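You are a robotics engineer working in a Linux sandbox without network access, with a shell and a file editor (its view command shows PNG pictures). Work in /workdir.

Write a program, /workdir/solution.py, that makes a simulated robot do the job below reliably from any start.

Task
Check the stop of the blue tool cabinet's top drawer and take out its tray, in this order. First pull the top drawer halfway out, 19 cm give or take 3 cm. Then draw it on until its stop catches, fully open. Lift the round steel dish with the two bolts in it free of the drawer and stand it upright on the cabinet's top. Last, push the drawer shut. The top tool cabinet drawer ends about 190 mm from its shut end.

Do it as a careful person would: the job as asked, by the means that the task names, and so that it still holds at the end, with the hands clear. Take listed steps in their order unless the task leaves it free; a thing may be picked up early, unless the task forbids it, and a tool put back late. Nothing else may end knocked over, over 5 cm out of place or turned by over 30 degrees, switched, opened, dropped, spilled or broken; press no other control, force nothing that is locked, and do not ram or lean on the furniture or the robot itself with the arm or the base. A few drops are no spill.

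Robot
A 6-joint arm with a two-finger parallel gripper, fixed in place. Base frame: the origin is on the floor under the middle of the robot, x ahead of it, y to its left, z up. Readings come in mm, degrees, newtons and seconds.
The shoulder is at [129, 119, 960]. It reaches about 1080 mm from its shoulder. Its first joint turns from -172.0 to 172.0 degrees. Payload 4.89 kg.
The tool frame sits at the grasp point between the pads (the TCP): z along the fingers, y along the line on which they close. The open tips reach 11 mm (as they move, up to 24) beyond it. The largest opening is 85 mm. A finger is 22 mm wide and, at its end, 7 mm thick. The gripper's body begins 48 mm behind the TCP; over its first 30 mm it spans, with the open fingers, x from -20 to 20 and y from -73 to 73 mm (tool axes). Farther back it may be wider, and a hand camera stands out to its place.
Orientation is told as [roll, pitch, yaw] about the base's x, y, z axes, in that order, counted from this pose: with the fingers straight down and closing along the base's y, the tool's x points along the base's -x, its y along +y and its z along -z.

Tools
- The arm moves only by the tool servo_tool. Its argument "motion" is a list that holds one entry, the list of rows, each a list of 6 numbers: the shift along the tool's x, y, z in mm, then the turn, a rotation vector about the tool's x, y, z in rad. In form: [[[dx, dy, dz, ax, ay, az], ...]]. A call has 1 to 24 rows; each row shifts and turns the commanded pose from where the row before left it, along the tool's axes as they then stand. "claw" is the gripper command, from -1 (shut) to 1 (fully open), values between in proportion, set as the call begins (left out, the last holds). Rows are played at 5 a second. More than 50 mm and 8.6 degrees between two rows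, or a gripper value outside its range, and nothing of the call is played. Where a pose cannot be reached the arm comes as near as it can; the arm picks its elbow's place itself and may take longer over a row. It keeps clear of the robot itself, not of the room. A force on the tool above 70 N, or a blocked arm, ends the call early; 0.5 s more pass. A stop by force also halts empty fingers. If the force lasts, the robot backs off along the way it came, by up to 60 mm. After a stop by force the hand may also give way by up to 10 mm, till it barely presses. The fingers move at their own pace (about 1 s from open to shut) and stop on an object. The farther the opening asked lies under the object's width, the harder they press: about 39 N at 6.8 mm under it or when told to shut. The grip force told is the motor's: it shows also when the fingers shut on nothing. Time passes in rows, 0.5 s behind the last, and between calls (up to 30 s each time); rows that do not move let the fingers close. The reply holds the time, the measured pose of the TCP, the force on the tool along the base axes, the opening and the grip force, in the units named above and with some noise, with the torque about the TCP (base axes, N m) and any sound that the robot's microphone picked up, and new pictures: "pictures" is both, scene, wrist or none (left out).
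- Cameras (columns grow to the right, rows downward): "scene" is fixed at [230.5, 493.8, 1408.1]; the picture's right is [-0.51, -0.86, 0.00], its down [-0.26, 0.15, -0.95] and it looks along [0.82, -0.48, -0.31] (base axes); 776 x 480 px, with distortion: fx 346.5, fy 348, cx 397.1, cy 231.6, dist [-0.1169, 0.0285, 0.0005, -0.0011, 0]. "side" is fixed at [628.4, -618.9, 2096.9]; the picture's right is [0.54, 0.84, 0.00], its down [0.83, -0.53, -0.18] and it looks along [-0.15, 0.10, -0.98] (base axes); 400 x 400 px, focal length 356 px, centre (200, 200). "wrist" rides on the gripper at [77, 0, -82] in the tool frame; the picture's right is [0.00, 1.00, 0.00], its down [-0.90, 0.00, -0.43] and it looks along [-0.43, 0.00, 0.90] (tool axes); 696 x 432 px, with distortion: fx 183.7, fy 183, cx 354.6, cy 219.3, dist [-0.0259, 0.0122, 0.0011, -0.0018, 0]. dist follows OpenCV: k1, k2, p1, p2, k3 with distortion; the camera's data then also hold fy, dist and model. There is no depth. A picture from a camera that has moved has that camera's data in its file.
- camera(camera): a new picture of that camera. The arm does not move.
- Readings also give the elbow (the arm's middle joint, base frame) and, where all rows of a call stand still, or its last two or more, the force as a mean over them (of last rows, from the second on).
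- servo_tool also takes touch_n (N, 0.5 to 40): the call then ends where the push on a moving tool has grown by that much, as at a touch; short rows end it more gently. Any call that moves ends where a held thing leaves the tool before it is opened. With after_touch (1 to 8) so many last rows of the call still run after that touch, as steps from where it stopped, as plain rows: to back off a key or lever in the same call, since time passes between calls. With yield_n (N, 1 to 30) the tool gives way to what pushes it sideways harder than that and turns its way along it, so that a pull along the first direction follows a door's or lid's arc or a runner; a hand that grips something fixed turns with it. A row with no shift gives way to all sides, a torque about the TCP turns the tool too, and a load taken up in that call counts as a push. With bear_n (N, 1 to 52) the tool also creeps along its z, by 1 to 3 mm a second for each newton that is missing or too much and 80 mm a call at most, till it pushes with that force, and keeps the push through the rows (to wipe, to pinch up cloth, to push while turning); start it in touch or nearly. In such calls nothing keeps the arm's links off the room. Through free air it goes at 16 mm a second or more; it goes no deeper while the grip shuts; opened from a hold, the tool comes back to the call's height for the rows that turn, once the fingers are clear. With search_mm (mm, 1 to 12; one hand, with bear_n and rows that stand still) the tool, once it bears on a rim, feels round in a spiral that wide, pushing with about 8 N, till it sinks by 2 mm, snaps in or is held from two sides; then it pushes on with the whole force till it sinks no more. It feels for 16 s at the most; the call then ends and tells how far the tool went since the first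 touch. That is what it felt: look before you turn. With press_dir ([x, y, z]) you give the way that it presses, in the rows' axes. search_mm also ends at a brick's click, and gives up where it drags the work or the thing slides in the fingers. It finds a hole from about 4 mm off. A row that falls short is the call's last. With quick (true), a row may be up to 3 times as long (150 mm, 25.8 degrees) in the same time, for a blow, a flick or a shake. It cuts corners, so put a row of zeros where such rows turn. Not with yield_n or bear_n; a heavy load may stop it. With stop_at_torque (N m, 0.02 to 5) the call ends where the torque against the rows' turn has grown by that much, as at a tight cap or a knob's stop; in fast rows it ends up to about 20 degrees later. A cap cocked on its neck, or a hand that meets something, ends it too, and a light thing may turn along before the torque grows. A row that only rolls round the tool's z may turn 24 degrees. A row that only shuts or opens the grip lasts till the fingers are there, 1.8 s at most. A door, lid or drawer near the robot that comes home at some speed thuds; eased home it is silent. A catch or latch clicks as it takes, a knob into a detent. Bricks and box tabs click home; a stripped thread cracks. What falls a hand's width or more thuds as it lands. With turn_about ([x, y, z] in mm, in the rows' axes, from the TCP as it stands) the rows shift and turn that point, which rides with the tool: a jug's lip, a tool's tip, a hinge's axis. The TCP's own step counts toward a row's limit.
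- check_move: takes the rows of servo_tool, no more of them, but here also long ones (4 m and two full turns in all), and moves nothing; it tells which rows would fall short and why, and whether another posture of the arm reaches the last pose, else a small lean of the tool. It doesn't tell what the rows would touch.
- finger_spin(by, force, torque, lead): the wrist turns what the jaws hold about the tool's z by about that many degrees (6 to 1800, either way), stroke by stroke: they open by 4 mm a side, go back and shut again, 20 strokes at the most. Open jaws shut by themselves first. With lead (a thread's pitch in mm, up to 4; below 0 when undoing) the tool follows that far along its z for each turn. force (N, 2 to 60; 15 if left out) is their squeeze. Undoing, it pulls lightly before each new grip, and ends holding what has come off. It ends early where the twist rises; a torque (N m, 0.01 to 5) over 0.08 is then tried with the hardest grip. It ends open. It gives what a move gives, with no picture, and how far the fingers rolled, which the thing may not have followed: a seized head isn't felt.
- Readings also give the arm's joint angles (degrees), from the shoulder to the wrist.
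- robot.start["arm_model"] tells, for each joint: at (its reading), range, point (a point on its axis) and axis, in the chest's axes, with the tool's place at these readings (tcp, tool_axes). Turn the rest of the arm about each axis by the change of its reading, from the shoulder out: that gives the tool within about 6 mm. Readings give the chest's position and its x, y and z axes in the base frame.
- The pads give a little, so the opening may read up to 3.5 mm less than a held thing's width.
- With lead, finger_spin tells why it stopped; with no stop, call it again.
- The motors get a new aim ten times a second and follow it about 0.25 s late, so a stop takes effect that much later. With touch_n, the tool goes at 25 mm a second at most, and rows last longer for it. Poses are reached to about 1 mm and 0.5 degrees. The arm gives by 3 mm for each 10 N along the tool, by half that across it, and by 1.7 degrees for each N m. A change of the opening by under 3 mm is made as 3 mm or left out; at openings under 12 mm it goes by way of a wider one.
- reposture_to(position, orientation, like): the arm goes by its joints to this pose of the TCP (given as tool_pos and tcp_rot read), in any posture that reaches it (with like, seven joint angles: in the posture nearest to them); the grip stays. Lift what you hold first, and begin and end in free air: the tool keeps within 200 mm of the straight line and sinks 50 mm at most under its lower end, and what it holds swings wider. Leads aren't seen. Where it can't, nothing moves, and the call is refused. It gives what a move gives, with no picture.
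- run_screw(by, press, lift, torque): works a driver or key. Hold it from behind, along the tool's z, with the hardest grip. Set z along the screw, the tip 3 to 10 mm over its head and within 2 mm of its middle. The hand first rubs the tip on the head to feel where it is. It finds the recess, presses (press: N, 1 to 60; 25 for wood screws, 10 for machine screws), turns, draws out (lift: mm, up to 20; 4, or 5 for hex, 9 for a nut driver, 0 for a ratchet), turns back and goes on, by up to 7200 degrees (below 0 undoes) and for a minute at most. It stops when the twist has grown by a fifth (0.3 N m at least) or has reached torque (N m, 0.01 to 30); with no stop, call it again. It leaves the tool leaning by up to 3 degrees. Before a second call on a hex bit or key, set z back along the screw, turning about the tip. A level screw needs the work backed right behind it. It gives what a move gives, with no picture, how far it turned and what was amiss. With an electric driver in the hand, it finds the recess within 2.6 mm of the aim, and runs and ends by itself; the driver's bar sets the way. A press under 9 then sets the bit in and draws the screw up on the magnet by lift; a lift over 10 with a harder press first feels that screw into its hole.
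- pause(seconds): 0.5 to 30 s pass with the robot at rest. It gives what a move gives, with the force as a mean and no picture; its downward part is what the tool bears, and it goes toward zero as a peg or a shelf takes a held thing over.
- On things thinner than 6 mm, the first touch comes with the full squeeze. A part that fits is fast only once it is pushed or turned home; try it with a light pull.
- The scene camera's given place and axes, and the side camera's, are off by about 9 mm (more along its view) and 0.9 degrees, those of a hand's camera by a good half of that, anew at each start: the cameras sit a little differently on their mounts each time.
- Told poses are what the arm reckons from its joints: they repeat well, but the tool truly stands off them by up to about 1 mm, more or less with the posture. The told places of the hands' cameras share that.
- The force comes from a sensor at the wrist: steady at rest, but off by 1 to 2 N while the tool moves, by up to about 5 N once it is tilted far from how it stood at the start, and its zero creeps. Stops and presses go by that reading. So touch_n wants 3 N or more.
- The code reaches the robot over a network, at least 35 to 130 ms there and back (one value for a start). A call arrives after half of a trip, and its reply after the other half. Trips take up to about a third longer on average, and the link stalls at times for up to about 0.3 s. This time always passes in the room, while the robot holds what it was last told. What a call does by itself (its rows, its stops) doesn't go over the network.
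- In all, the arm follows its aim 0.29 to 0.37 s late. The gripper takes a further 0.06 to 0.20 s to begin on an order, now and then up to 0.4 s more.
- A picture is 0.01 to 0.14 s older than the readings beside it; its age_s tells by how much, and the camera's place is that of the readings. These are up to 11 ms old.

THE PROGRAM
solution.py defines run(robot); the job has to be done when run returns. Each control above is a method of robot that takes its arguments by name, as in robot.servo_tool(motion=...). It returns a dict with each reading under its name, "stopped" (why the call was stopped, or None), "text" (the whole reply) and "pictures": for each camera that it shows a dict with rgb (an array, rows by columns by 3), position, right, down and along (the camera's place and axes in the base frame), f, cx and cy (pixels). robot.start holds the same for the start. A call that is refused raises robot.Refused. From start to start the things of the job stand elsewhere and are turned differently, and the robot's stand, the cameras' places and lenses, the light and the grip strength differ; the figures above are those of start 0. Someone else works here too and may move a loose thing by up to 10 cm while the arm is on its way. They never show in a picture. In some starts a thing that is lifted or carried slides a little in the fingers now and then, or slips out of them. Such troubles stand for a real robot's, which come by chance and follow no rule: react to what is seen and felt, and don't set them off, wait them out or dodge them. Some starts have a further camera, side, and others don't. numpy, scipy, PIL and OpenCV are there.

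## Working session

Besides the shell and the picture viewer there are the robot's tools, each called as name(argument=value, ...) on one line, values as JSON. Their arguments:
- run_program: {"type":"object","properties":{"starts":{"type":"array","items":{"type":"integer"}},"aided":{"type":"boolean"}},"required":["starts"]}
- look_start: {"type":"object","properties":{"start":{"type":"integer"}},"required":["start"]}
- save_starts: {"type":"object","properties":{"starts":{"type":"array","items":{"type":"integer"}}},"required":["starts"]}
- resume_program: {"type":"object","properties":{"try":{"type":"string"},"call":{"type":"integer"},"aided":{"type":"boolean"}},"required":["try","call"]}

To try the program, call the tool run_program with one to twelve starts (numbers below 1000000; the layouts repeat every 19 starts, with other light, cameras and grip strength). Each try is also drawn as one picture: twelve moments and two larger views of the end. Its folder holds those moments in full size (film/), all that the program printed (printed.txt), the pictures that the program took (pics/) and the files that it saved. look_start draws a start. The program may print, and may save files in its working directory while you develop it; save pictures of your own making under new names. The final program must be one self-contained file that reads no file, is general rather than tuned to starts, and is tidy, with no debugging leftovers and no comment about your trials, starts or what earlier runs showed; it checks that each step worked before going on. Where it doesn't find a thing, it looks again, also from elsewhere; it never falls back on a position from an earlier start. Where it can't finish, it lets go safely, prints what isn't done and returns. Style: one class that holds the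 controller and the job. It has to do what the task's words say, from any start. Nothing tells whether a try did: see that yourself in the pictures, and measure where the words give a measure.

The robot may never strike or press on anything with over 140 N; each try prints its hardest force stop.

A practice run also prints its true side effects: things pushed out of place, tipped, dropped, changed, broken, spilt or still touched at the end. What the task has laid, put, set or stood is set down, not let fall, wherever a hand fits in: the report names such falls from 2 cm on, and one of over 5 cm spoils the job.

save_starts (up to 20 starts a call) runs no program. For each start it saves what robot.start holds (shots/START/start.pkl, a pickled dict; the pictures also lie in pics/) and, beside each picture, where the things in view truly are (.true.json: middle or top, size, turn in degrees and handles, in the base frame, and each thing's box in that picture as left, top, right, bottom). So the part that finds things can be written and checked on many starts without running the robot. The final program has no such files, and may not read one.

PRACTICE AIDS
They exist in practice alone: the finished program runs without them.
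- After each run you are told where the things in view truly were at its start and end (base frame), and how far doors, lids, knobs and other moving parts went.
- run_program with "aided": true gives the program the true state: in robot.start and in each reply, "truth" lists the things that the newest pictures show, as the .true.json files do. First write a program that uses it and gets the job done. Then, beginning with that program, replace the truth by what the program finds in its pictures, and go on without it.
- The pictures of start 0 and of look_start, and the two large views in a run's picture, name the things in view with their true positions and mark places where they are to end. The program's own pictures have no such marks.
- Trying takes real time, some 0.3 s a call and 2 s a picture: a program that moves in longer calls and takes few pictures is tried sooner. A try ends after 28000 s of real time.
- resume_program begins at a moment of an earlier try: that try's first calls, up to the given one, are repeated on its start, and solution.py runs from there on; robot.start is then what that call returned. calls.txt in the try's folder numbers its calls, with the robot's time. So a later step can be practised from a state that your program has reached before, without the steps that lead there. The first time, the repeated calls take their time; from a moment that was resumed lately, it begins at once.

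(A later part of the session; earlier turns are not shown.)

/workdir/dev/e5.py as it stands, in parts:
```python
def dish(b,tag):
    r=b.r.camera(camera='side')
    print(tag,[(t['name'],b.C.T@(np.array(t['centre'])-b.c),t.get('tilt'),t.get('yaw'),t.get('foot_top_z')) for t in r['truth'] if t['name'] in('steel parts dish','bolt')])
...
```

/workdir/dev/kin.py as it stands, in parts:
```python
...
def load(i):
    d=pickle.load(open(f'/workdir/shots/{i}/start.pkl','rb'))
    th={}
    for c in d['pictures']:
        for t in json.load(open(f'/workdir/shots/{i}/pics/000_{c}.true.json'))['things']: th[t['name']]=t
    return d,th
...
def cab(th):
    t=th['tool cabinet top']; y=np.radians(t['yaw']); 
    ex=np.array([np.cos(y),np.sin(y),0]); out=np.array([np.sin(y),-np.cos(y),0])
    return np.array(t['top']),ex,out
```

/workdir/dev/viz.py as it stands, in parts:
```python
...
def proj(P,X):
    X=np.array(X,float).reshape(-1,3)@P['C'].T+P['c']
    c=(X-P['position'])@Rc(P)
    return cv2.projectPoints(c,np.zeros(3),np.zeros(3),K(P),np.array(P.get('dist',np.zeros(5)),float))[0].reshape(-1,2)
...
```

View /workdir/pics/z.png

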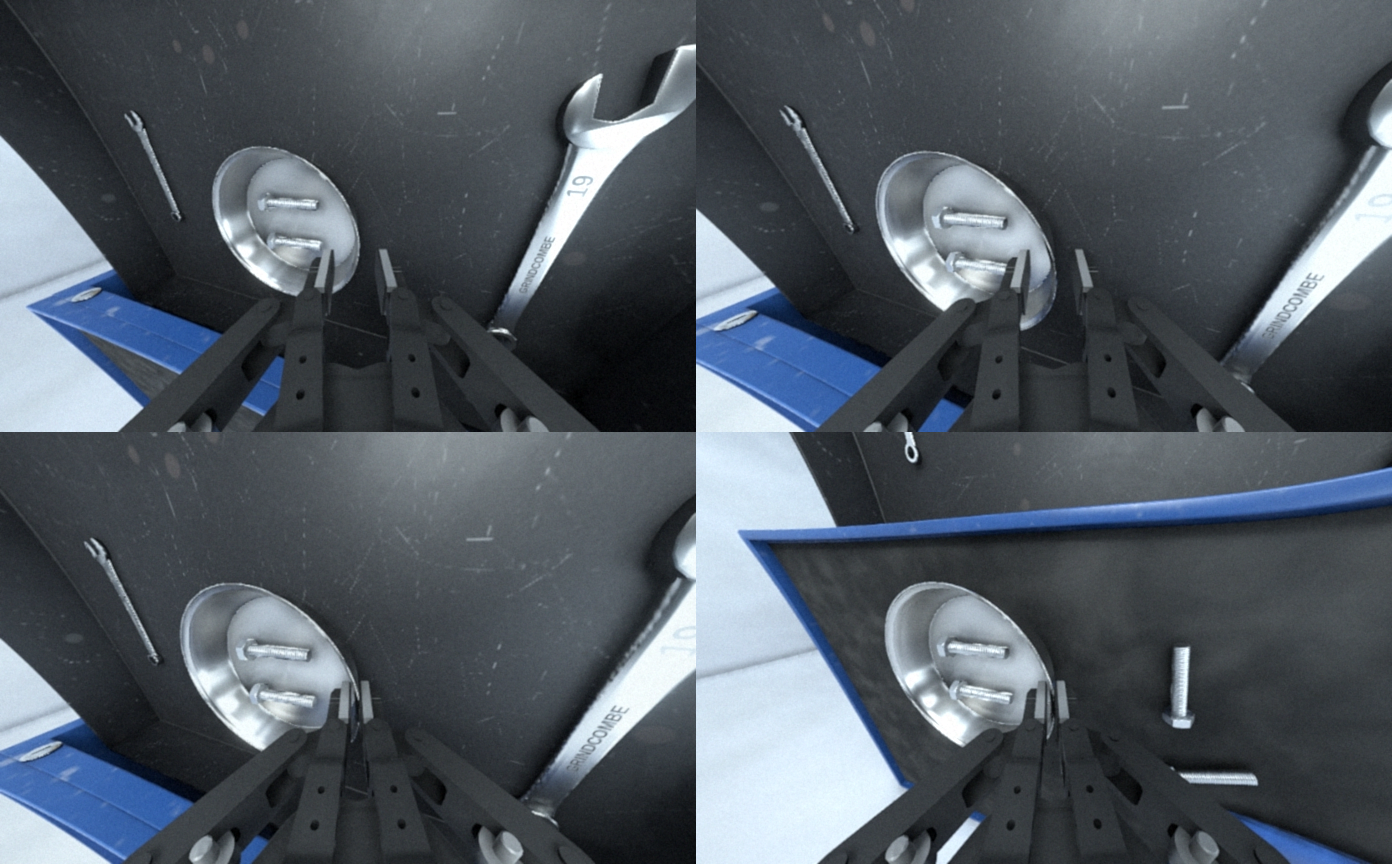

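```bash
cd /workdir/dev; cat > stats.py <<'EOF'
from kin import *
import viz, cv2
for i in range(19):
    d,th=load(i); c,ex,out=cab(th); C=np.column_stack([ex,-out,[0,0,1]]); s=f'{i:2d}'
    for cam in ('scene','wrist','side'):
        P=dict(d['pictures'][cam]); P['C']=C; P['c']=c*[1,1,0]
        rgb=P['rgb'].astype(np.float32); lum=rgb.mean(2)
        g=(rgb[...,2]-rgb[...,0]<0.45*lum)&(lum>60)&(lum<235)
        wb=np.median(rgb[g]/lum[g][:,None],0); w=rgb/wb; ch=(w[...,2]-w[...,0])/(w.mean(2)+10)
        X,Y=np.meshgrid(np.arange(-50,300,10),np.arange(-200,200,10)); pts=np.c_[X.ravel(),Y.ravel(),X.ravel()*0+960]
        uv=viz.proj(P,pts).round().astype(int); ok=(uv>=0).all(1)&(uv[:,0]<lum.shape[1])&(uv[:,1]<lum.shape[0])
        m=np.percentile(lum[uv[ok,1],uv[ok,0]],[20,50,80]) if ok.sum()>50 else np.zeros(3)
        s+=f' | {cam} wb {wb[2]/wb[0]:.2f} mat {m.round()} grey {np.percentile(lum[g],[10,50]).round()} blue {np.percentile(ch[ch>0.4],50):.2f}'
    print(s)
EOF
python3 stats.py
```

```text
 0 | scene wb 1.04 mat [37. 41. 45.] grey [ 79. 189.] blue 0.81 | wrist wb 1.07 mat [38. 42. 46.] grey [ 83. 138.] blue 0.76 | side wb 1.02 mat [36. 39. 43.] grey [ 77. 108.] blue 0.67
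 1 | scene wb 0.95 mat [35. 38. 42.] grey [ 81. 139.] blue 0.48 | wrist wb 0.91 mat [36. 40. 43.] grey [ 74. 136.] blue 0.64 | side wb 1.01 mat [24. 27. 29.] grey [ 74. 110.] blue 0.61
 2 | scene wb 1.19 mat [36. 42. 65.] grey [ 84. 172.] blue 0.73 | wrist wb 1.16 mat [36. 40. 44.] grey [ 70. 123.] blue 0.64 | side wb 1.10 mat [31. 35. 39.] grey [ 93. 141.] blue 0.59
 3 | scene wb 1.12 mat [36. 39. 42.] grey [ 82. 170.] blue 0.67 | wrist wb 1.14 mat [55. 59. 64.] grey [ 66. 143.] blue 0.61 | side wb 1.13 mat [43. 47. 51.] grey [ 89. 140.] blue 0.72
 4 | scene wb 1.25 mat [35. 37. 40.] grey [ 76. 126.] blue 0.80 | wrist wb 1.19 mat [44. 56. 58.] grey [ 72. 120.] blue 0.72 | side wb 1.25 mat [29. 33. 37.] grey [ 78. 116.] blue 0.70
 5 | scene wb 1.05 mat [28. 31. 35.] grey [ 80. 144.] blue 0.68 | wrist wb 1.01 mat [32. 36. 45.] grey [ 85. 146.] blue 0.68 | side wb 1.08 mat [30. 33. 37.] grey [ 77. 131.] blue 0.69
 6 | scene wb 1.14 mat [29. 32. 55.] grey [ 73. 146.] blue 0.81 | wrist wb 1.16 mat [0. 0. 0.] grey [ 79. 125.] blue 0.83 | side wb 1.10 mat [29. 32. 35.] grey [ 76. 128.] blue 0.66
 7 | scene wb 1.11 mat [31. 34. 38.] grey [ 91. 155.] blue 0.67 | wrist wb 1.19 mat [32. 39. 66.] grey [ 74. 126.] blue 0.63 | side wb 1.14 mat [34. 38. 42.] grey [ 85. 133.] blue 0.76
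 8 | scene wb 1.02 mat [31. 34. 37.] grey [ 83. 126.] blue 0.79 | wrist wb 1.05 mat [49. 53. 57.] grey [ 66. 140.] blue 0.68 | side wb 1.05 mat [29. 33. 36.] grey [ 75. 120.] blue 0.57
 9 | scene wb 1.21 mat [27. 29. 32.] grey [105. 143.] blue 0.68 | wrist wb 1.14 mat [33. 41. 55.] grey [ 80. 125.] blue 0.74 | side wb 1.08 mat [27. 30. 34.] grey [ 73. 107.] blue 0.68
10 | scene wb 1.12 mat [27. 30. 32.] grey [ 70. 132.] blue 0.66 | wrist wb 1.09 mat [42. 45. 49.] grey [ 78. 132.] blue 0.67 | side wb 1.10 mat [27. 29. 32.] grey [ 70. 111.] blue 0.60
11 | scene wb 1.07 mat [24. 26. 29.] grey [ 69. 102.] blue 0.78 | wrist wb 1.03 mat [35. 38. 42.] grey [ 77. 134.] blue 0.68 | side wb 1.20 mat [32. 35. 37.] grey [ 81. 121.] blue 0.62
12 | scene wb 1.00 mat [30. 32. 35.] grey [ 72. 148.] blue 0.66 | wrist wb 1.03 mat [31. 34. 38.] grey [ 76. 120.] blue 0.74 | side wb 1.01 mat [30. 33. 37.] grey [ 78. 111.] blue 0.72
13 | scene wb 1.02 mat [37. 41. 46.] grey [ 91. 149.] blue 0.62 | wrist wb 1.06 mat [47. 53. 62.] grey [ 84. 158.] blue 0.72 | side wb 1.02 mat [40. 45. 50.] grey [ 83. 157.] blue 0.70
14 | scene wb 1.10 mat [35. 39. 43.] grey [ 91. 136.] blue 0.63 | wrist wb 1.07 mat [0. 0. 0.] grey [ 80. 130.] blue 0.82 | side wb 1.16 mat [60. 64. 67.] grey [ 65. 144.] blue 0.81
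15 | scene wb 1.07 mat [29. 31. 34.] grey [67. 91.] blue 0.66 | wrist wb 1.01 mat [0. 0. 0.] grey [ 80. 127.] blue 0.77 | side wb 1.07 mat [45. 49. 54.] grey [ 97. 122.] blue 0.78
16 | scene wb 0.98 mat [22. 24. 27.] grey [ 70. 113.] blue 0.46 | wrist wb 1.05 mat [35. 39. 44.] grey [ 77. 113.] blue 0.80 | side wb 1.06 mat [31. 34. 37.] grey [ 82. 119.] blue 0.66
17 | scene wb 1.16 mat [36. 38. 42.] grey [ 85. 138.] blue 0.75 | wrist wb 1.14 mat [0. 0. 0.] grey [ 74. 119.] blue 0.75 | side wb 1.12 mat [31. 35. 38.] grey [ 89. 128.] blue 0.68
18 | scene wb 1.15 mat [23. 26. 29.] grey [ 81. 137.] blue 0.71 | wrist wb 1.12 mat [38. 41. 62.] grey [ 72. 105.] blue 0.81 | side wb 1.10 mat [25. 28. 31.] grey [ 72. 108.] blue 0.62
```

```bash
cd /workdir/dev; cat > main.py <<'EOF'
"""Check the stop of the tool cabinet's top drawer, stand its parts dish on the top, shut the drawer.

Units are mm, degrees and newtons. Unless said otherwise, places are in the cabinet's frame: origin
on the floor under the middle of its top, x to the right as seen from the front, y into it, z up.
"""
import itertools

import cv2
import numpy as np
from scipy.optimize import least_squares
from scipy.spatial.transform import Rotation

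X, Y, Z = np.eye(3)

# The cabinet, with its top drawer shut.
HALF_WIDTH, HALF_DEPTH, RIM_WIDTH = 328.0, 228.0, 7.0
MAT_Z, RIM_Z = 960.0, 969.0
FACE_Y, LIP_Y, PANEL_BACK_Y = -229.0, -262.0, -213.0
PULL_TOP_Z, PULL_HEIGHT, PULL_MID_Z = 928.0, 24.0, 916.0
FLOOR_Z, HALFWAY, FULL_TRAVEL = 852.0, 190.0, 375.0

# The dish.
DISH_RADIUS, DISH_HEIGHT, DISH_FLARE = 73.0, 42.0, 18.0

# The hand.
MAX_OPENING, TIP_REACH = 85.0, 24.0
CAMERA_AT = np.array([77.0, 0.0, -82.0])
FINGERS_DOWN = np.diag([-1.0, 1.0, -1.0])


class Trouble(RuntimeError):
    """A step did not work."""


class DrawerJob:
    def __init__(self, robot):
        self.robot = robot
        self.origin, self.turn = np.zeros(3), np.eye(3)  # the cabinet's frame in the base frame
        self.cabinet_known = False
        self.mount = np.zeros(6)  # how the hand camera sits off its told place: shift, turn
        self.travel = 0.0  # how far the drawer is out
        self.dish = None  # the middle of the dish's rim
        self.read_arm(robot.start)
        self.note(robot.start)

    # ---------------------------------------------------------------- geometry

    @staticmethod
    def unit(vector):
        vector = np.asarray(vector, float)
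        return vector / np.linalg.norm(vector, axis=-1, keepdims=True)

    @staticmethod
    def heading(angle):
        """Level unit vectors at these angles from x."""
        angle = np.radians(angle)[..., None]
        return np.cos(angle) * X + np.sin(angle) * Y

    @staticmethod
    def spin(angle):
        """The turn by this angle about z."""
        return Rotation.from_euler("z", angle, degrees=True).as_matrix()

    def tool_axes(self, pointing, closing):
        z = self.unit(pointing)
        y = self.unit(closing - z * (closing @ z))
        return np.column_stack([np.cross(y, z), y, z])

    def to_base(self, points):
        return np.asarray(points, float) @ self.turn.T + self.origin

    def to_cabinet(self, points):
        return (points - self.origin) @ self.turn

    @property
    def tcp(self):
        return self.to_cabinet(self.position)

    # ---------------------------------------------------------------- the arm's model

    def read_arm(self, start):
        model = start["arm_model"]
        moving = [i for i, (low, high) in enumerate(model["range"]) if high > low]
        point, axis = np.array(model["point"])[moving], np.array(model["axis"])[moving]
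        self.moving, self.limits = moving, np.array(model["range"])[moving]
        self.shoulder = point[0] + start["chest position"]
        self.upper_arm = np.linalg.norm(np.cross(point[2] - point[1], axis[1]))
        self.forearm = np.linalg.norm(np.cross(point[3] - point[2], axis[1]))
        self.side_step = (point[4] - point[0]) @ axis[1]
        self.wrist_link = abs((point[5] - point[4]) @ axis[4])
        self.hand_length = abs((model["tcp"] - point[4]) @ axis[5])

    def chain(self, postures):
        """The joints' places, the TCP and the tool's axes in the base frame, for n postures."""
        postures = np.atleast_2d(postures)
        _, lean, bend, pitch, swing, roll = np.radians(postures).T[..., None]
        out = self.heading(postures[:, 0])
        side = np.cross(Z, out)
        elbow = self.shoulder + self.upper_arm * (np.sin(lean) * out + np.cos(lean) * Z)
        wrist = elbow + self.forearm * (np.sin(lean + bend) * out + np.cos(lean + bend) * Z)
        link = np.cos(pitch - lean - bend) * out + np.sin(pitch - lean - bend) * Z
        z = np.cos(swing) * side + np.sin(swing) * np.cross(side, link)
        y = np.cos(roll) * np.cross(link, z) + np.sin(roll) * link
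        step = self.side_step * side
        centre = wrist + step + self.wrist_link * link
        joints = [self.shoulder + step, elbow + step, elbow, wrist, wrist + step, centre]
        return joints, centre + self.hand_length * z, np.stack([np.cross(y, z), y, z], axis=-1)

    def solve(self, points, axes):
        """The elbow-up postures that put the tool at these poses; NaN where there is none."""
        points = self.to_base(np.atleast_2d(points))
        axes = np.broadcast_to(self.turn @ axes, (len(points), 3, 3))
        y, z = axes[..., 1], axes[..., 2]
        centre = points - self.hand_length * z - self.shoulder
        with np.errstate(invalid="ignore", divide="ignore"):
            bearing = np.arctan2(centre[:, 1], centre[:, 0])
            bearing -= np.arcsin(self.side_step / np.hypot(centre[:, 0], centre[:, 1]))
            out = self.heading(np.degrees(bearing))
            side = np.cross(Z, out)
            link = self.unit(np.cross(z, side))
            wrist = centre - self.wrist_link * link
            far, high = np.sum(wrist * out, 1), wrist[:, 2]
            a, b = self.upper_arm, self.forearm
            bend = np.arccos((far ** 2 + high ** 2 - a ** 2 - b ** 2) / (2 * a * b))
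            lean = np.arctan2(far, high) - np.arctan2(b * np.sin(bend), a + b * np.cos(bend))
            pitch = np.arctan2(link[:, 2], np.sum(link * out, 1)) + lean + bend
            swing = np.arccos(np.sum(z * side, 1))
            roll = np.arctan2(np.sum(y * link, 1), np.sum(y * np.cross(link, z), 1))
            middle = self.limits.mean(1)
            angles = np.degrees(np.column_stack([bearing, lean, bend, pitch, swing, roll]))
            return (angles - middle + 180) % 360 - 180 + middle

    def joint_room(self, postures):
        """Degrees left to the nearest joint limit, or to a nearly straight elbow or wrist."""
        room = np.minimum(postures - self.limits[:, 0], self.limits[:, 1] - postures).min(1)
        straight = np.minimum(postures[:, 2] - 8, 78 - abs(postures[:, 4] - 90))
        return np.nan_to_num(np.minimum(room, straight), nan=-90)

    def obstacles(self, travel):
        """Boxes (low corner, high corner) round the cabinet, its drawer, the wall and the dish."""
        boxes = [((-HALF_WIDTH, FACE_Y, 0), (HALF_WIDTH + 70, HALF_DEPTH, MAT_Z + 20)),
                 ((-3000, HALF_DEPTH, 0), (3000, 3000, 3000)),
                 ((-290, LIP_Y, 0), (290, FACE_Y, PULL_TOP_Z)),
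                 ((-310, LIP_Y - travel, 835), (310, PANEL_BACK_Y - travel, PULL_TOP_Z)),
                 ((-296, FACE_Y - travel, 835), (296, FACE_Y, FLOOR_Z + DISH_HEIGHT)),
                 ((-296, FACE_Y - travel, 835), (-290, FACE_Y, PULL_TOP_Z)),
                 ((290, FACE_Y - travel, 835), (296, FACE_Y, PULL_TOP_Z))]
        if self.dish is not None:
            reach = np.array([DISH_RADIUS, DISH_RADIUS, 0])
            boxes.append((self.dish - reach - DISH_HEIGHT * Z, self.dish + reach))
        return np.array(boxes, float)

    def clearance(self, postures, travel, fingers):
        """The least gap of the arm and hand, taken as balls, to the furniture and to the robot."""
        joints, tcp, axes = self.chain(postures)
        along = lambda a, b, n, radius: [(a + (b - a) * s, radius) for s in np.linspace(0, 1, n)]
        upper = along(joints[0], joints[1], 7, 62)
        fore = along(joints[2], joints[3], 7, 50)
        wrist = along(joints[4], joints[5], 2, 50)
        hand = [((0, 0, -190), 45), ((0, 0, -145), 45), ((0, 0, -100), 45), (CAMERA_AT, 28),
                ((0, 42, -62), 26), ((0, -42, -62), 26)]
        if fingers:
            hand += [((0, side * 46, 4), 14) for side in (-1, 0, 1)]
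            hand += [((0, side * 52, -28), 18) for side in (-1, 1)]
        hand = [(tcp + axes @ np.array(at, float), radius) for at, radius in hand]
        base = [(np.broadcast_to(self.shoulder - drop * Z, tcp.shape), radius)
                for drop, radius in ((0, 80), (100, 100), (260, 210))]
        gaps = [np.linalg.norm(a - b, axis=1) - ra - rb
                for own, other in ((hand + wrist, upper + base), (hand[2:], fore))
                for a, ra in own for b, rb in other]
        if self.cabinet_known:
            boxes = self.obstacles(travel)
            for centre, radius in upper + fore + wrist + hand:
                centre = self.to_cabinet(centre)[:, None]
                outside = centre - np.clip(centre, boxes[:, 0], boxes[:, 1])
                gaps.append(np.linalg.norm(outside, axis=2).min(1) - radius)
        return np.nan_to_num(np.min(gaps, axis=0), nan=-90)

    def ease(self, points, axes, travel=None, fingers=False):
        """How well the arm takes these poses: 1 with room to spare, 0 or less not at all."""
        postures = self.solve(points, axes)
        gap = self.clearance(postures, self.travel if travel is None else travel, fingers)
        return np.minimum(np.minimum(self.joint_room(postures) / 22, gap / 18), 1)

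    def route(self, goal):
        """Postures that lead clear of everything to the goal, or None."""
        ends = np.array([self.posture, goal])
        need = min(30, self.clearance(ends, self.travel, True).min() - 4)
        _, places, axes = self.chain(ends)
        detours = []
        for end, place, axis in zip(ends, self.to_cabinet(places), self.turn.T @ axes):
            raised = self.solve(place + [70 * Z, 160 * Z, 70 * Z - 70 * Y, -70 * Y], axis)
            tucked = np.array([end[0], 0, 80, 80, 90, end[5]])
            detours.append([[]] + [[via] for via in raised if np.isfinite(via).all()] + [[tucked]])
        routes = [np.array([ends[0], *leave, *arrive, goal])
                  for leave, arrive in itertools.product(*detours)]
        for route in sorted(routes, key=lambda r: np.abs(np.diff(r, axis=0))[:, :5].sum()):
            path = np.vstack([np.linspace(a, b, 30) for a, b in zip(route, route[1:])])
            if (self.joint_room(path).min() >= min(3, self.joint_room(ends).min())
                    and self.clearance(path, self.travel, True).min() >= max(need, 2)):
                return route
        return None

    # ---------------------------------------------------------------- moving

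    def note(self, reply):
        self.reply = reply
        self.position = np.array(reply["tool_pos"])
        self.axes = Rotation.from_euler("xyz", reply["tcp_rot"], degrees=True).as_matrix() @ FINGERS_DOWN
        self.posture = np.array(reply["joint angles"])[self.moving]
        self.opening = reply["grip_width"]

    def play(self, rows, opening=None, **options):
        """Plays the rows; tells whether they all ran."""
        if opening is not None:
            options["claw"] = 2 * opening / MAX_OPENING - 1
        rows = np.asarray(rows, float)
        for first in range(0, len(rows), 24):
            self.note(self.robot.servo_tool(motion=[rows[first:first + 24].tolist()], **options))
            if self.reply["stopped"]:
                return False
        return True

    def rows_through(self, places, axes):
        """The rows that lead from the present pose through these poses of the base frame."""
        places, axes = np.vstack([self.position, places]), np.vstack([self.axes[None], axes])
        back = axes[:-1].transpose(0, 2, 1)
        shifts = (back @ np.diff(places, axis=0)[..., None])[..., 0]
        return np.hstack([shifts, Rotation.from_matrix(back @ axes[1:]).as_rotvec()])

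    def glide(self, point, axes, step=20.0, **options):
        """Goes straight to a pose."""
        way = self.to_base(point) - self.position
        turn = Rotation.from_matrix(self.turn @ axes @ self.axes.T).as_rotvec()
        count = int(max(np.linalg.norm(way) / step, np.linalg.norm(turn) / 0.1)) + 1
        share = np.linspace(0, 1, count + 1)[1:, None]
        turned = Rotation.from_rotvec(share * turn).as_matrix() @ self.axes
        return self.play(self.rows_through(self.position + share * way, turned), **options)

    def shift(self, way, step=10.0, **options):
        """Moves on from the commanded pose without turning."""
        count = int(np.linalg.norm(way) / step) + 1
        row = np.r_[self.axes.T @ self.turn @ way / count, 0, 0, 0]
        return self.play([row] * count, **options)

    def hold_still(self, rows=3, **options):
        return self.play(np.zeros((rows, 6)), **options)

    def follow(self, route, **options):
        """Goes through free air along a route; tells whether the arm got to its end."""
        fine = np.vstack([np.linspace(a, b, 200) for a, b in zip(route, route[1:])])
        _, places, axes = self.chain(fine)
        steps = self.rows_through(places, axes)
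        cost = np.cumsum(np.maximum(np.linalg.norm(steps[:, :3], axis=1) / 38,
                                    np.linalg.norm(steps[:, 3:], axis=1) / 0.125))
        picked = np.searchsorted(cost, np.linspace(0, cost[-1], int(cost[-1]) + 2)[1:])
        done = self.play(self.rows_through(places[picked], axes[picked]), **options)
        if not done and "force" in self.reply["stopped"]:
            raise Trouble("the arm met something on its way")
        return np.abs(self.posture - route[-1]).max() < 4

    def take_best(self, plans, what, **options):
        """Goes to the first pose of the best plan that works out, and returns the plan.

        A plan is (ease, merit, point, axes, anything else).
        """
        for plan in sorted((p for p in plans if p[0] > 0.15), key=lambda p: -p[0] - p[1])[:12]:
            route = self.route(self.solve(plan[2], plan[3])[0])
            if route is not None and self.follow(route, **options):
                return plan[2:]
        raise Trouble(f"the arm finds no way to {what}")

    # ---------------------------------------------------------------- seeing

    def digest(self, picture, on_hand):
        """A picture with its colour cast taken out, as brightness and blueness."""
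        rgb = picture["rgb"].astype(np.float32)
        light = rgb.mean(2)
        grey = (np.ptp(rgb, axis=2) < 0.45 * light) & (light > 60) & (light < 235)
        level = 130.0
        if grey.sum() > 500:
            rgb /= np.median(rgb[grey] / light[grey][:, None], axis=0)
            level = float(np.clip(np.median(light[grey]), 100, 150))
        return {"light": cv2.GaussianBlur(rgb.mean(2), (0, 0), 0.7),
                "blue": cv2.GaussianBlur(rgb[..., 2] - rgb[..., 0], (0, 0), 0.7),
                "level": level, "place": np.array(picture["position"], float),
                "axes": np.column_stack([picture["right"], picture["down"], picture["along"]]),
                "focal": np.array([picture["f"], picture.get("fy", picture["f"])]),
                "centre": np.array([picture["cx"], picture["cy"]]) - 0.5,
                "dist": np.array(picture.get("dist", np.zeros(5)), float),
                "hand": (self.position, self.axes, self.opening) if on_hand else None}

    def look(self, camera="wrist"):
        return self.digest(self.robot.camera(camera=camera)["pictures"][camera], camera == "wrist")

    def camera_pose(self, view):
        """The camera's place and axes in the base frame."""
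        if view["hand"] is None:
            return view["place"], view["axes"]
        tilt = Rotation.from_rotvec(self.mount[3:], degrees=True).as_matrix()
        return view["place"] + view["axes"] @ self.mount[:3], view["axes"] @ tilt

    def project(self, view, points):
        """The pixels of these points, and whether each is in the picture and not behind the hand."""
        place, axes = self.camera_pose(view)
        points = self.to_base(points)
        seen = (points - place) @ axes
        ahead = seen[..., 2] > 0.35 * np.linalg.norm(seen, axis=-1)
        x, y = np.moveaxis(seen[..., :2] / np.where(ahead, seen[..., 2], 1e9)[..., None], -1, 0)
        k1, k2, p1, p2, k3 = view["dist"]
        r2 = x * x + y * y
        gain = 1 + r2 * (k1 + r2 * (k2 + r2 * k3))
        bent = np.stack([x * gain + 2 * p1 * x * y + p2 * (r2 + 2 * x * x),
                         y * gain + 2 * p2 * x * y + p1 * (r2 + 2 * y * y)], axis=-1)
        pixels = bent * view["focal"] + view["centre"]
        size = np.array(view["light"].shape[::-1])
        visible = ahead & ((pixels > 2) & (pixels < size - 3)).all(-1)
        if view["hand"] is not None:
            position, tool, opening = view["hand"]
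            eye, sight = (place - position) @ tool, (points - place) @ tool
            share = (14 - eye[0]) / np.minimum(sight[..., 0], -1e-6)
            across, beyond = abs(eye[1] + share * sight[..., 1]), eye[2] + share * sight[..., 2]
            tips = TIP_REACH - 13 * (opening / MAX_OPENING) ** 2
            visible &= (beyond > tips + 6) | (across > opening / 2 + 14 + 0.7 * (tips - beyond))
        return pixels, visible

    @staticmethod
    def pick(image, pixels):
        pixels = pixels.astype(np.float32)
        return cv2.remap(image, pixels[..., 0], pixels[..., 1], cv2.INTER_LINEAR,
                         borderMode=cv2.BORDER_REPLICATE)

    def top_view(self, view, xs, ys, height):
        """Brightness, blueness and visibility on a level grid, rows along y."""
        grid = np.stack([*np.meshgrid(xs, ys), np.full((len(ys), len(xs)), height)], axis=-1)
        pixels, visible = self.project(view, grid)
        return self.pick(view["light"], pixels), self.pick(view["blue"], pixels), visible

    def search_cabinet(self, views):
        """Puts the cabinet's frame where a black mat in a blue rim fits best; returns the fit."""
        self.origin, self.turn = np.zeros(3), np.eye(3)
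        cell = 10.0
        grid = np.arange(-1800, 1801, cell)
        mats, blues, weights = [], [], []
        for view in views:
            light, blue, visible = self.top_view(view, grid, grid, (MAT_Z + RIM_Z) / 2)
            blue = np.clip((blue / (light + 10) - 0.2) / 0.25, 0, 1)
            dark = np.clip((0.52 - light / view["level"]) / 0.12, -1, 1)
            mats.append(visible * np.minimum(dark, 1 - 2 * blue))
            blues.append(visible * blue)
            weights.append(visible)
        weight = np.maximum(np.sum(weights, 0), 1)
        mat = (np.sum(mats, 0) / weight).astype(np.float32)
        blue = cv2.dilate((np.sum(blues, 0) / weight).astype(np.float32), np.ones((3, 3)))
        near = np.arange(-480, 481, cell)
        around = np.stack([*np.meshgrid(near, near), np.zeros((len(near),) * 2)], axis=-1)
        best = (-np.inf, None, None)
        for angle in np.arange(0, 180, 3.0):
            edge = (abs(around @ self.spin(angle))[..., :2] - [HALF_WIDTH, HALF_DEPTH]).max(-1)
            inside, rim, outside = edge < -15, abs(edge + 3) < 8, (edge > 5) & (edge < 60)
            shape = inside / inside.sum() - outside / outside.sum()
            fit = (cv2.matchTemplate(mat, shape.astype(np.float32), cv2.TM_CCORR)
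                   + cv2.matchTemplate(blue, (2 * rim / rim.sum()).astype(np.float32), cv2.TM_CCORR))
            _, score, _, (column, row) = cv2.minMaxLoc(fit)
            if score > best[0]:
                best = (score, angle, np.array([grid[column], grid[row], 0]) - near[0] * (X + Y))
        score, angle, self.origin = best
        self.turn = self.spin(angle)
        if self.to_cabinet(self.shoulder)[1] > 0:
            self.turn = self.spin(angle + 180)
        return score / 4

    def outline(self, view):
        """Points on the borders of the rim's blue paint, with the way along and the way into it."""
        eye = self.to_cabinet(self.camera_pose(view)[0])
        points, alongs, inwards = [], [], []
        for out, half, length in ((X, HALF_WIDTH, HALF_DEPTH), (-X, HALF_WIDTH, HALF_DEPTH),
                                  (Y, HALF_DEPTH, HALF_WIDTH), (-Y, HALF_DEPTH, HALF_WIDTH)):
            along = np.cross(Z, out)
            inner = half - RIM_WIDTH
            borders = [(inner, RIM_Z if eye @ out > inner else MAT_Z, out)]
            if eye @ out < half - 15:
                borders.append((half, RIM_Z, -out))
            for distance, height, into_paint in borders:
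                for s in np.linspace(30 - length, length - 30, 40):
                    points.append(distance * out + s * along + height * Z)
                    alongs.append(along)
                    inwards.append(into_paint)
        return np.array(points), np.array(alongs), np.array(inwards)

    def match_outline(self, view, reach):
        """Looks for the paint's borders within so many pixels of where the cabinet's frame has them."""
        points, alongs, inwards = self.outline(view)
        pixels, visible = self.project(view, points)
        normal = self.unit(self.project(view, points + alongs)[0] - pixels + 1e-9)[:, ::-1] * [1, -1]
        normal *= np.sign(np.sum((self.project(view, points + inwards)[0] - pixels) * normal, 1))[:, None]
        offsets = np.arange(-reach - 1, reach + 1.01, 0.25)
        profile = self.pick(view["blue"], pixels[:, None] + offsets[:, None] * normal[:, None])
        rise = profile[:, 8:] - profile[:, :-8]
        peak = rise.argmax(1)
        found = visible & (rise.max(1) > 8) & (peak > 0) & (peak < rise.shape[1] - 1)
        pixels = pixels + offsets[peak + 4][:, None] * normal
        return points[found], pixels[found], normal[found], visible.sum()

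    def fit_cabinet(self, views):
        """Refines the cabinet's frame and the hand camera's seat; returns the share that fits."""
        def misses(values):
            self.origin, self.turn, self.mount = np.r_[values[:2], 0], self.spin(values[2]), values[3:]
            return np.concatenate([np.sum((self.project(view, points)[0] - pixels) * normal, 1)
                                   for view, (points, pixels, normal, _) in zip(views, matches)])

        def cost(values):
            miss = misses(values)
            softened = np.sign(miss) * np.sqrt(np.log1p((miss / softness) ** 2))
            return np.r_[softened, 2 * values[3:6] / 5.0, 2 * values[6:] / 0.5]

        values = np.r_[self.origin[:2], np.degrees(np.arctan2(self.turn[1, 0], self.turn[0, 0])), self.mount]
        for reach, softness in ((14, 4.0), (8, 2.0), (4, 1.0), (2.5, 0.6)):
            matches = [self.match_outline(view, reach) for view in views]
            if sum(len(match[0]) for match in matches) < 60:
                return 0.0
            values = least_squares(cost, values, max_nfev=20).x
        return np.sum(abs(misses(values)) < 1) / sum(match[3] for match in matches)

    def aim(self, target, distances, roll):
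        """Points the hand, and with it the camera, at a target from the robot's side."""
        home = self.to_cabinet(self.shoulder) - target
        bearing = np.degrees(np.arctan2(home[1], home[0]))
        plans = []
        for distance, slant, aside in itertools.product(distances, range(0, 61, 10), (0, -25, 25)):
            back = self.heading(bearing + aside)
            pointing = -np.sin(np.radians(slant)) * back - np.cos(np.radians(slant)) * Z
            axes = self.tool_axes(pointing, np.cross(back, Z)) @ self.spin(roll)
            point = target - distance * pointing
            merit = -slant / 120 - abs(aside) / 400 - abs(distance - distances[0]) / 600
            plans.append((self.ease(point, axes, fingers=True)[0], merit, point, axes))
        self.take_best(plans, "look", opening=MAX_OPENING)
        return self.look()
EOF
cat > fake.py <<'EOF'
import sys; sys.path.insert(0,'/workdir/dev')
from kin import *
class Fake:
    def __init__(s,d): s.start=d
EOF
cat > t1.py <<'EOF'
from fake import *
import main, time, os
np.set_printoptions(precision=1,suppress=True,linewidth=200)
for i in sorted(map(int,os.listdir('/workdir/shots'))):
    d,th=load(i); c,ex,out=cab(th); yaw=th['tool cabinet top']['yaw']
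    j=main.DrawerJob(Fake(d)); s=f'{i:3d}'
    if i==0: print(j.shoulder,j.upper_arm,j.forearm,j.side_step,j.wrist_link,j.hand_length, j.chain(j.posture)[1]-j.position, j.solve(j.position,j.axes),j.posture)
    for cams in (('scene','wrist','side'),('scene','wrist'),('wrist',)):
        t=time.time(); sc=j.search_cabinet([j.digest(d['pictures'][k],k=='wrist') for k in cams])
        s+=f' | {sc:.2f} err {np.linalg.norm((j.origin-c)[:2]):5.0f} {(np.degrees(np.arctan2(j.turn[1,0],j.turn[0,0]))-yaw+180)%360-180:5.0f} ({time.time()-t:.1f}s)'
    print(s)
EOF
python3 t1.py
```

```text
[ 60.    0.  960.1] 424.96352266195294 392.0334140105724 134.07296 99.96233999999994 242.0004 [[-0.1 -0.3  0.4]] [[-30.2  -1.   87.2  86.2  89.9 -30.2]] [-30.2  -1.   87.1  86.2  90.  -30.1]
  0 | 0.65 err     7     0 (0.4s) | 0.77 err    49     0 (0.3s) | 0.24 err   145    36 (0.2s)
  1 | 0.87 err    10     0 (0.3s) | 0.75 err    18     3 (0.3s) | 0.30 err   124     0 (0.2s)
  2 | 0.64 err     7     0 (0.4s) | 0.62 err   270     3 (0.3s) | 0.32 err    32    -6 (0.2s)
  3 | 0.71 err    18     0 (0.4s) | 0.78 err    56     0 (0.3s) | 0.35 err    15     3 (0.2s)
  4 | 0.76 err    13     0 (0.4s) | 0.78 err    30     0 (0.3s) | 0.12 err   313   -72 (0.2s)
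  5 | 0.89 err    15     0 (0.4s) | 0.89 err    15     0 (0.3s) | 0.24 err   134   -96 (0.2s)
  6 | 0.65 err     8     0 (0.4s) | 0.80 err   127    -3 (0.3s) | 0.18 err   245   -72 (0.2s)
  7 | 0.82 err    16     0 (0.4s) | 0.79 err     2     0 (0.3s) | 0.28 err    30     0 (0.2s)
  8 | 0.76 err     4     0 (0.3s) | 0.85 err    15     0 (0.3s) | 0.34 err   110     0 (0.2s)
  9 | 0.78 err     8     0 (0.4s) | 0.78 err    21    -3 (0.3s) | 0.23 err    22     6 (0.2s)
 10 | 0.80 err     7    -3 (0.3s) | 0.84 err    21    -3 (0.3s) | 0.33 err    64     0 (0.2s)
 11 | 0.77 err    12     0 (0.3s) | 0.91 err    18     0 (0.3s) | 0.31 err   110     0 (0.2s)
 12 | 0.67 err    13     0 (0.4s) | 0.65 err    66     0 (0.3s) | 0.20 err   162     3 (0.2s)
 13 | 0.71 err    12     0 (0.3s) | 0.84 err    24    -3 (0.3s) | 0.29 err   170     3 (0.2s)
 14 | 0.79 err    19     0 (0.3s) | 0.42 err    10     3 (0.3s) | 0.18 err    73   -90 (0.2s)
 15 | 0.76 err    18     0 (0.3s) | 0.82 err    42     0 (0.3s) | 0.19 err    66   -90 (0.2s)
 16 | 0.83 err    13     0 (0.4s) | 0.36 err  1653   -60 (0.3s) | 0.22 err    43     3 (0.2s)
 17 | 0.85 err     9     0 (0.4s) | 0.82 err    17    -3 (0.3s) | 0.14 err   453    18 (0.2s)
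 18 | 0.84 err    12     0 (0.4s) | 0.87 err    16     0 (0.3s) | 0.19 err   697   -75 (0.2s)
```

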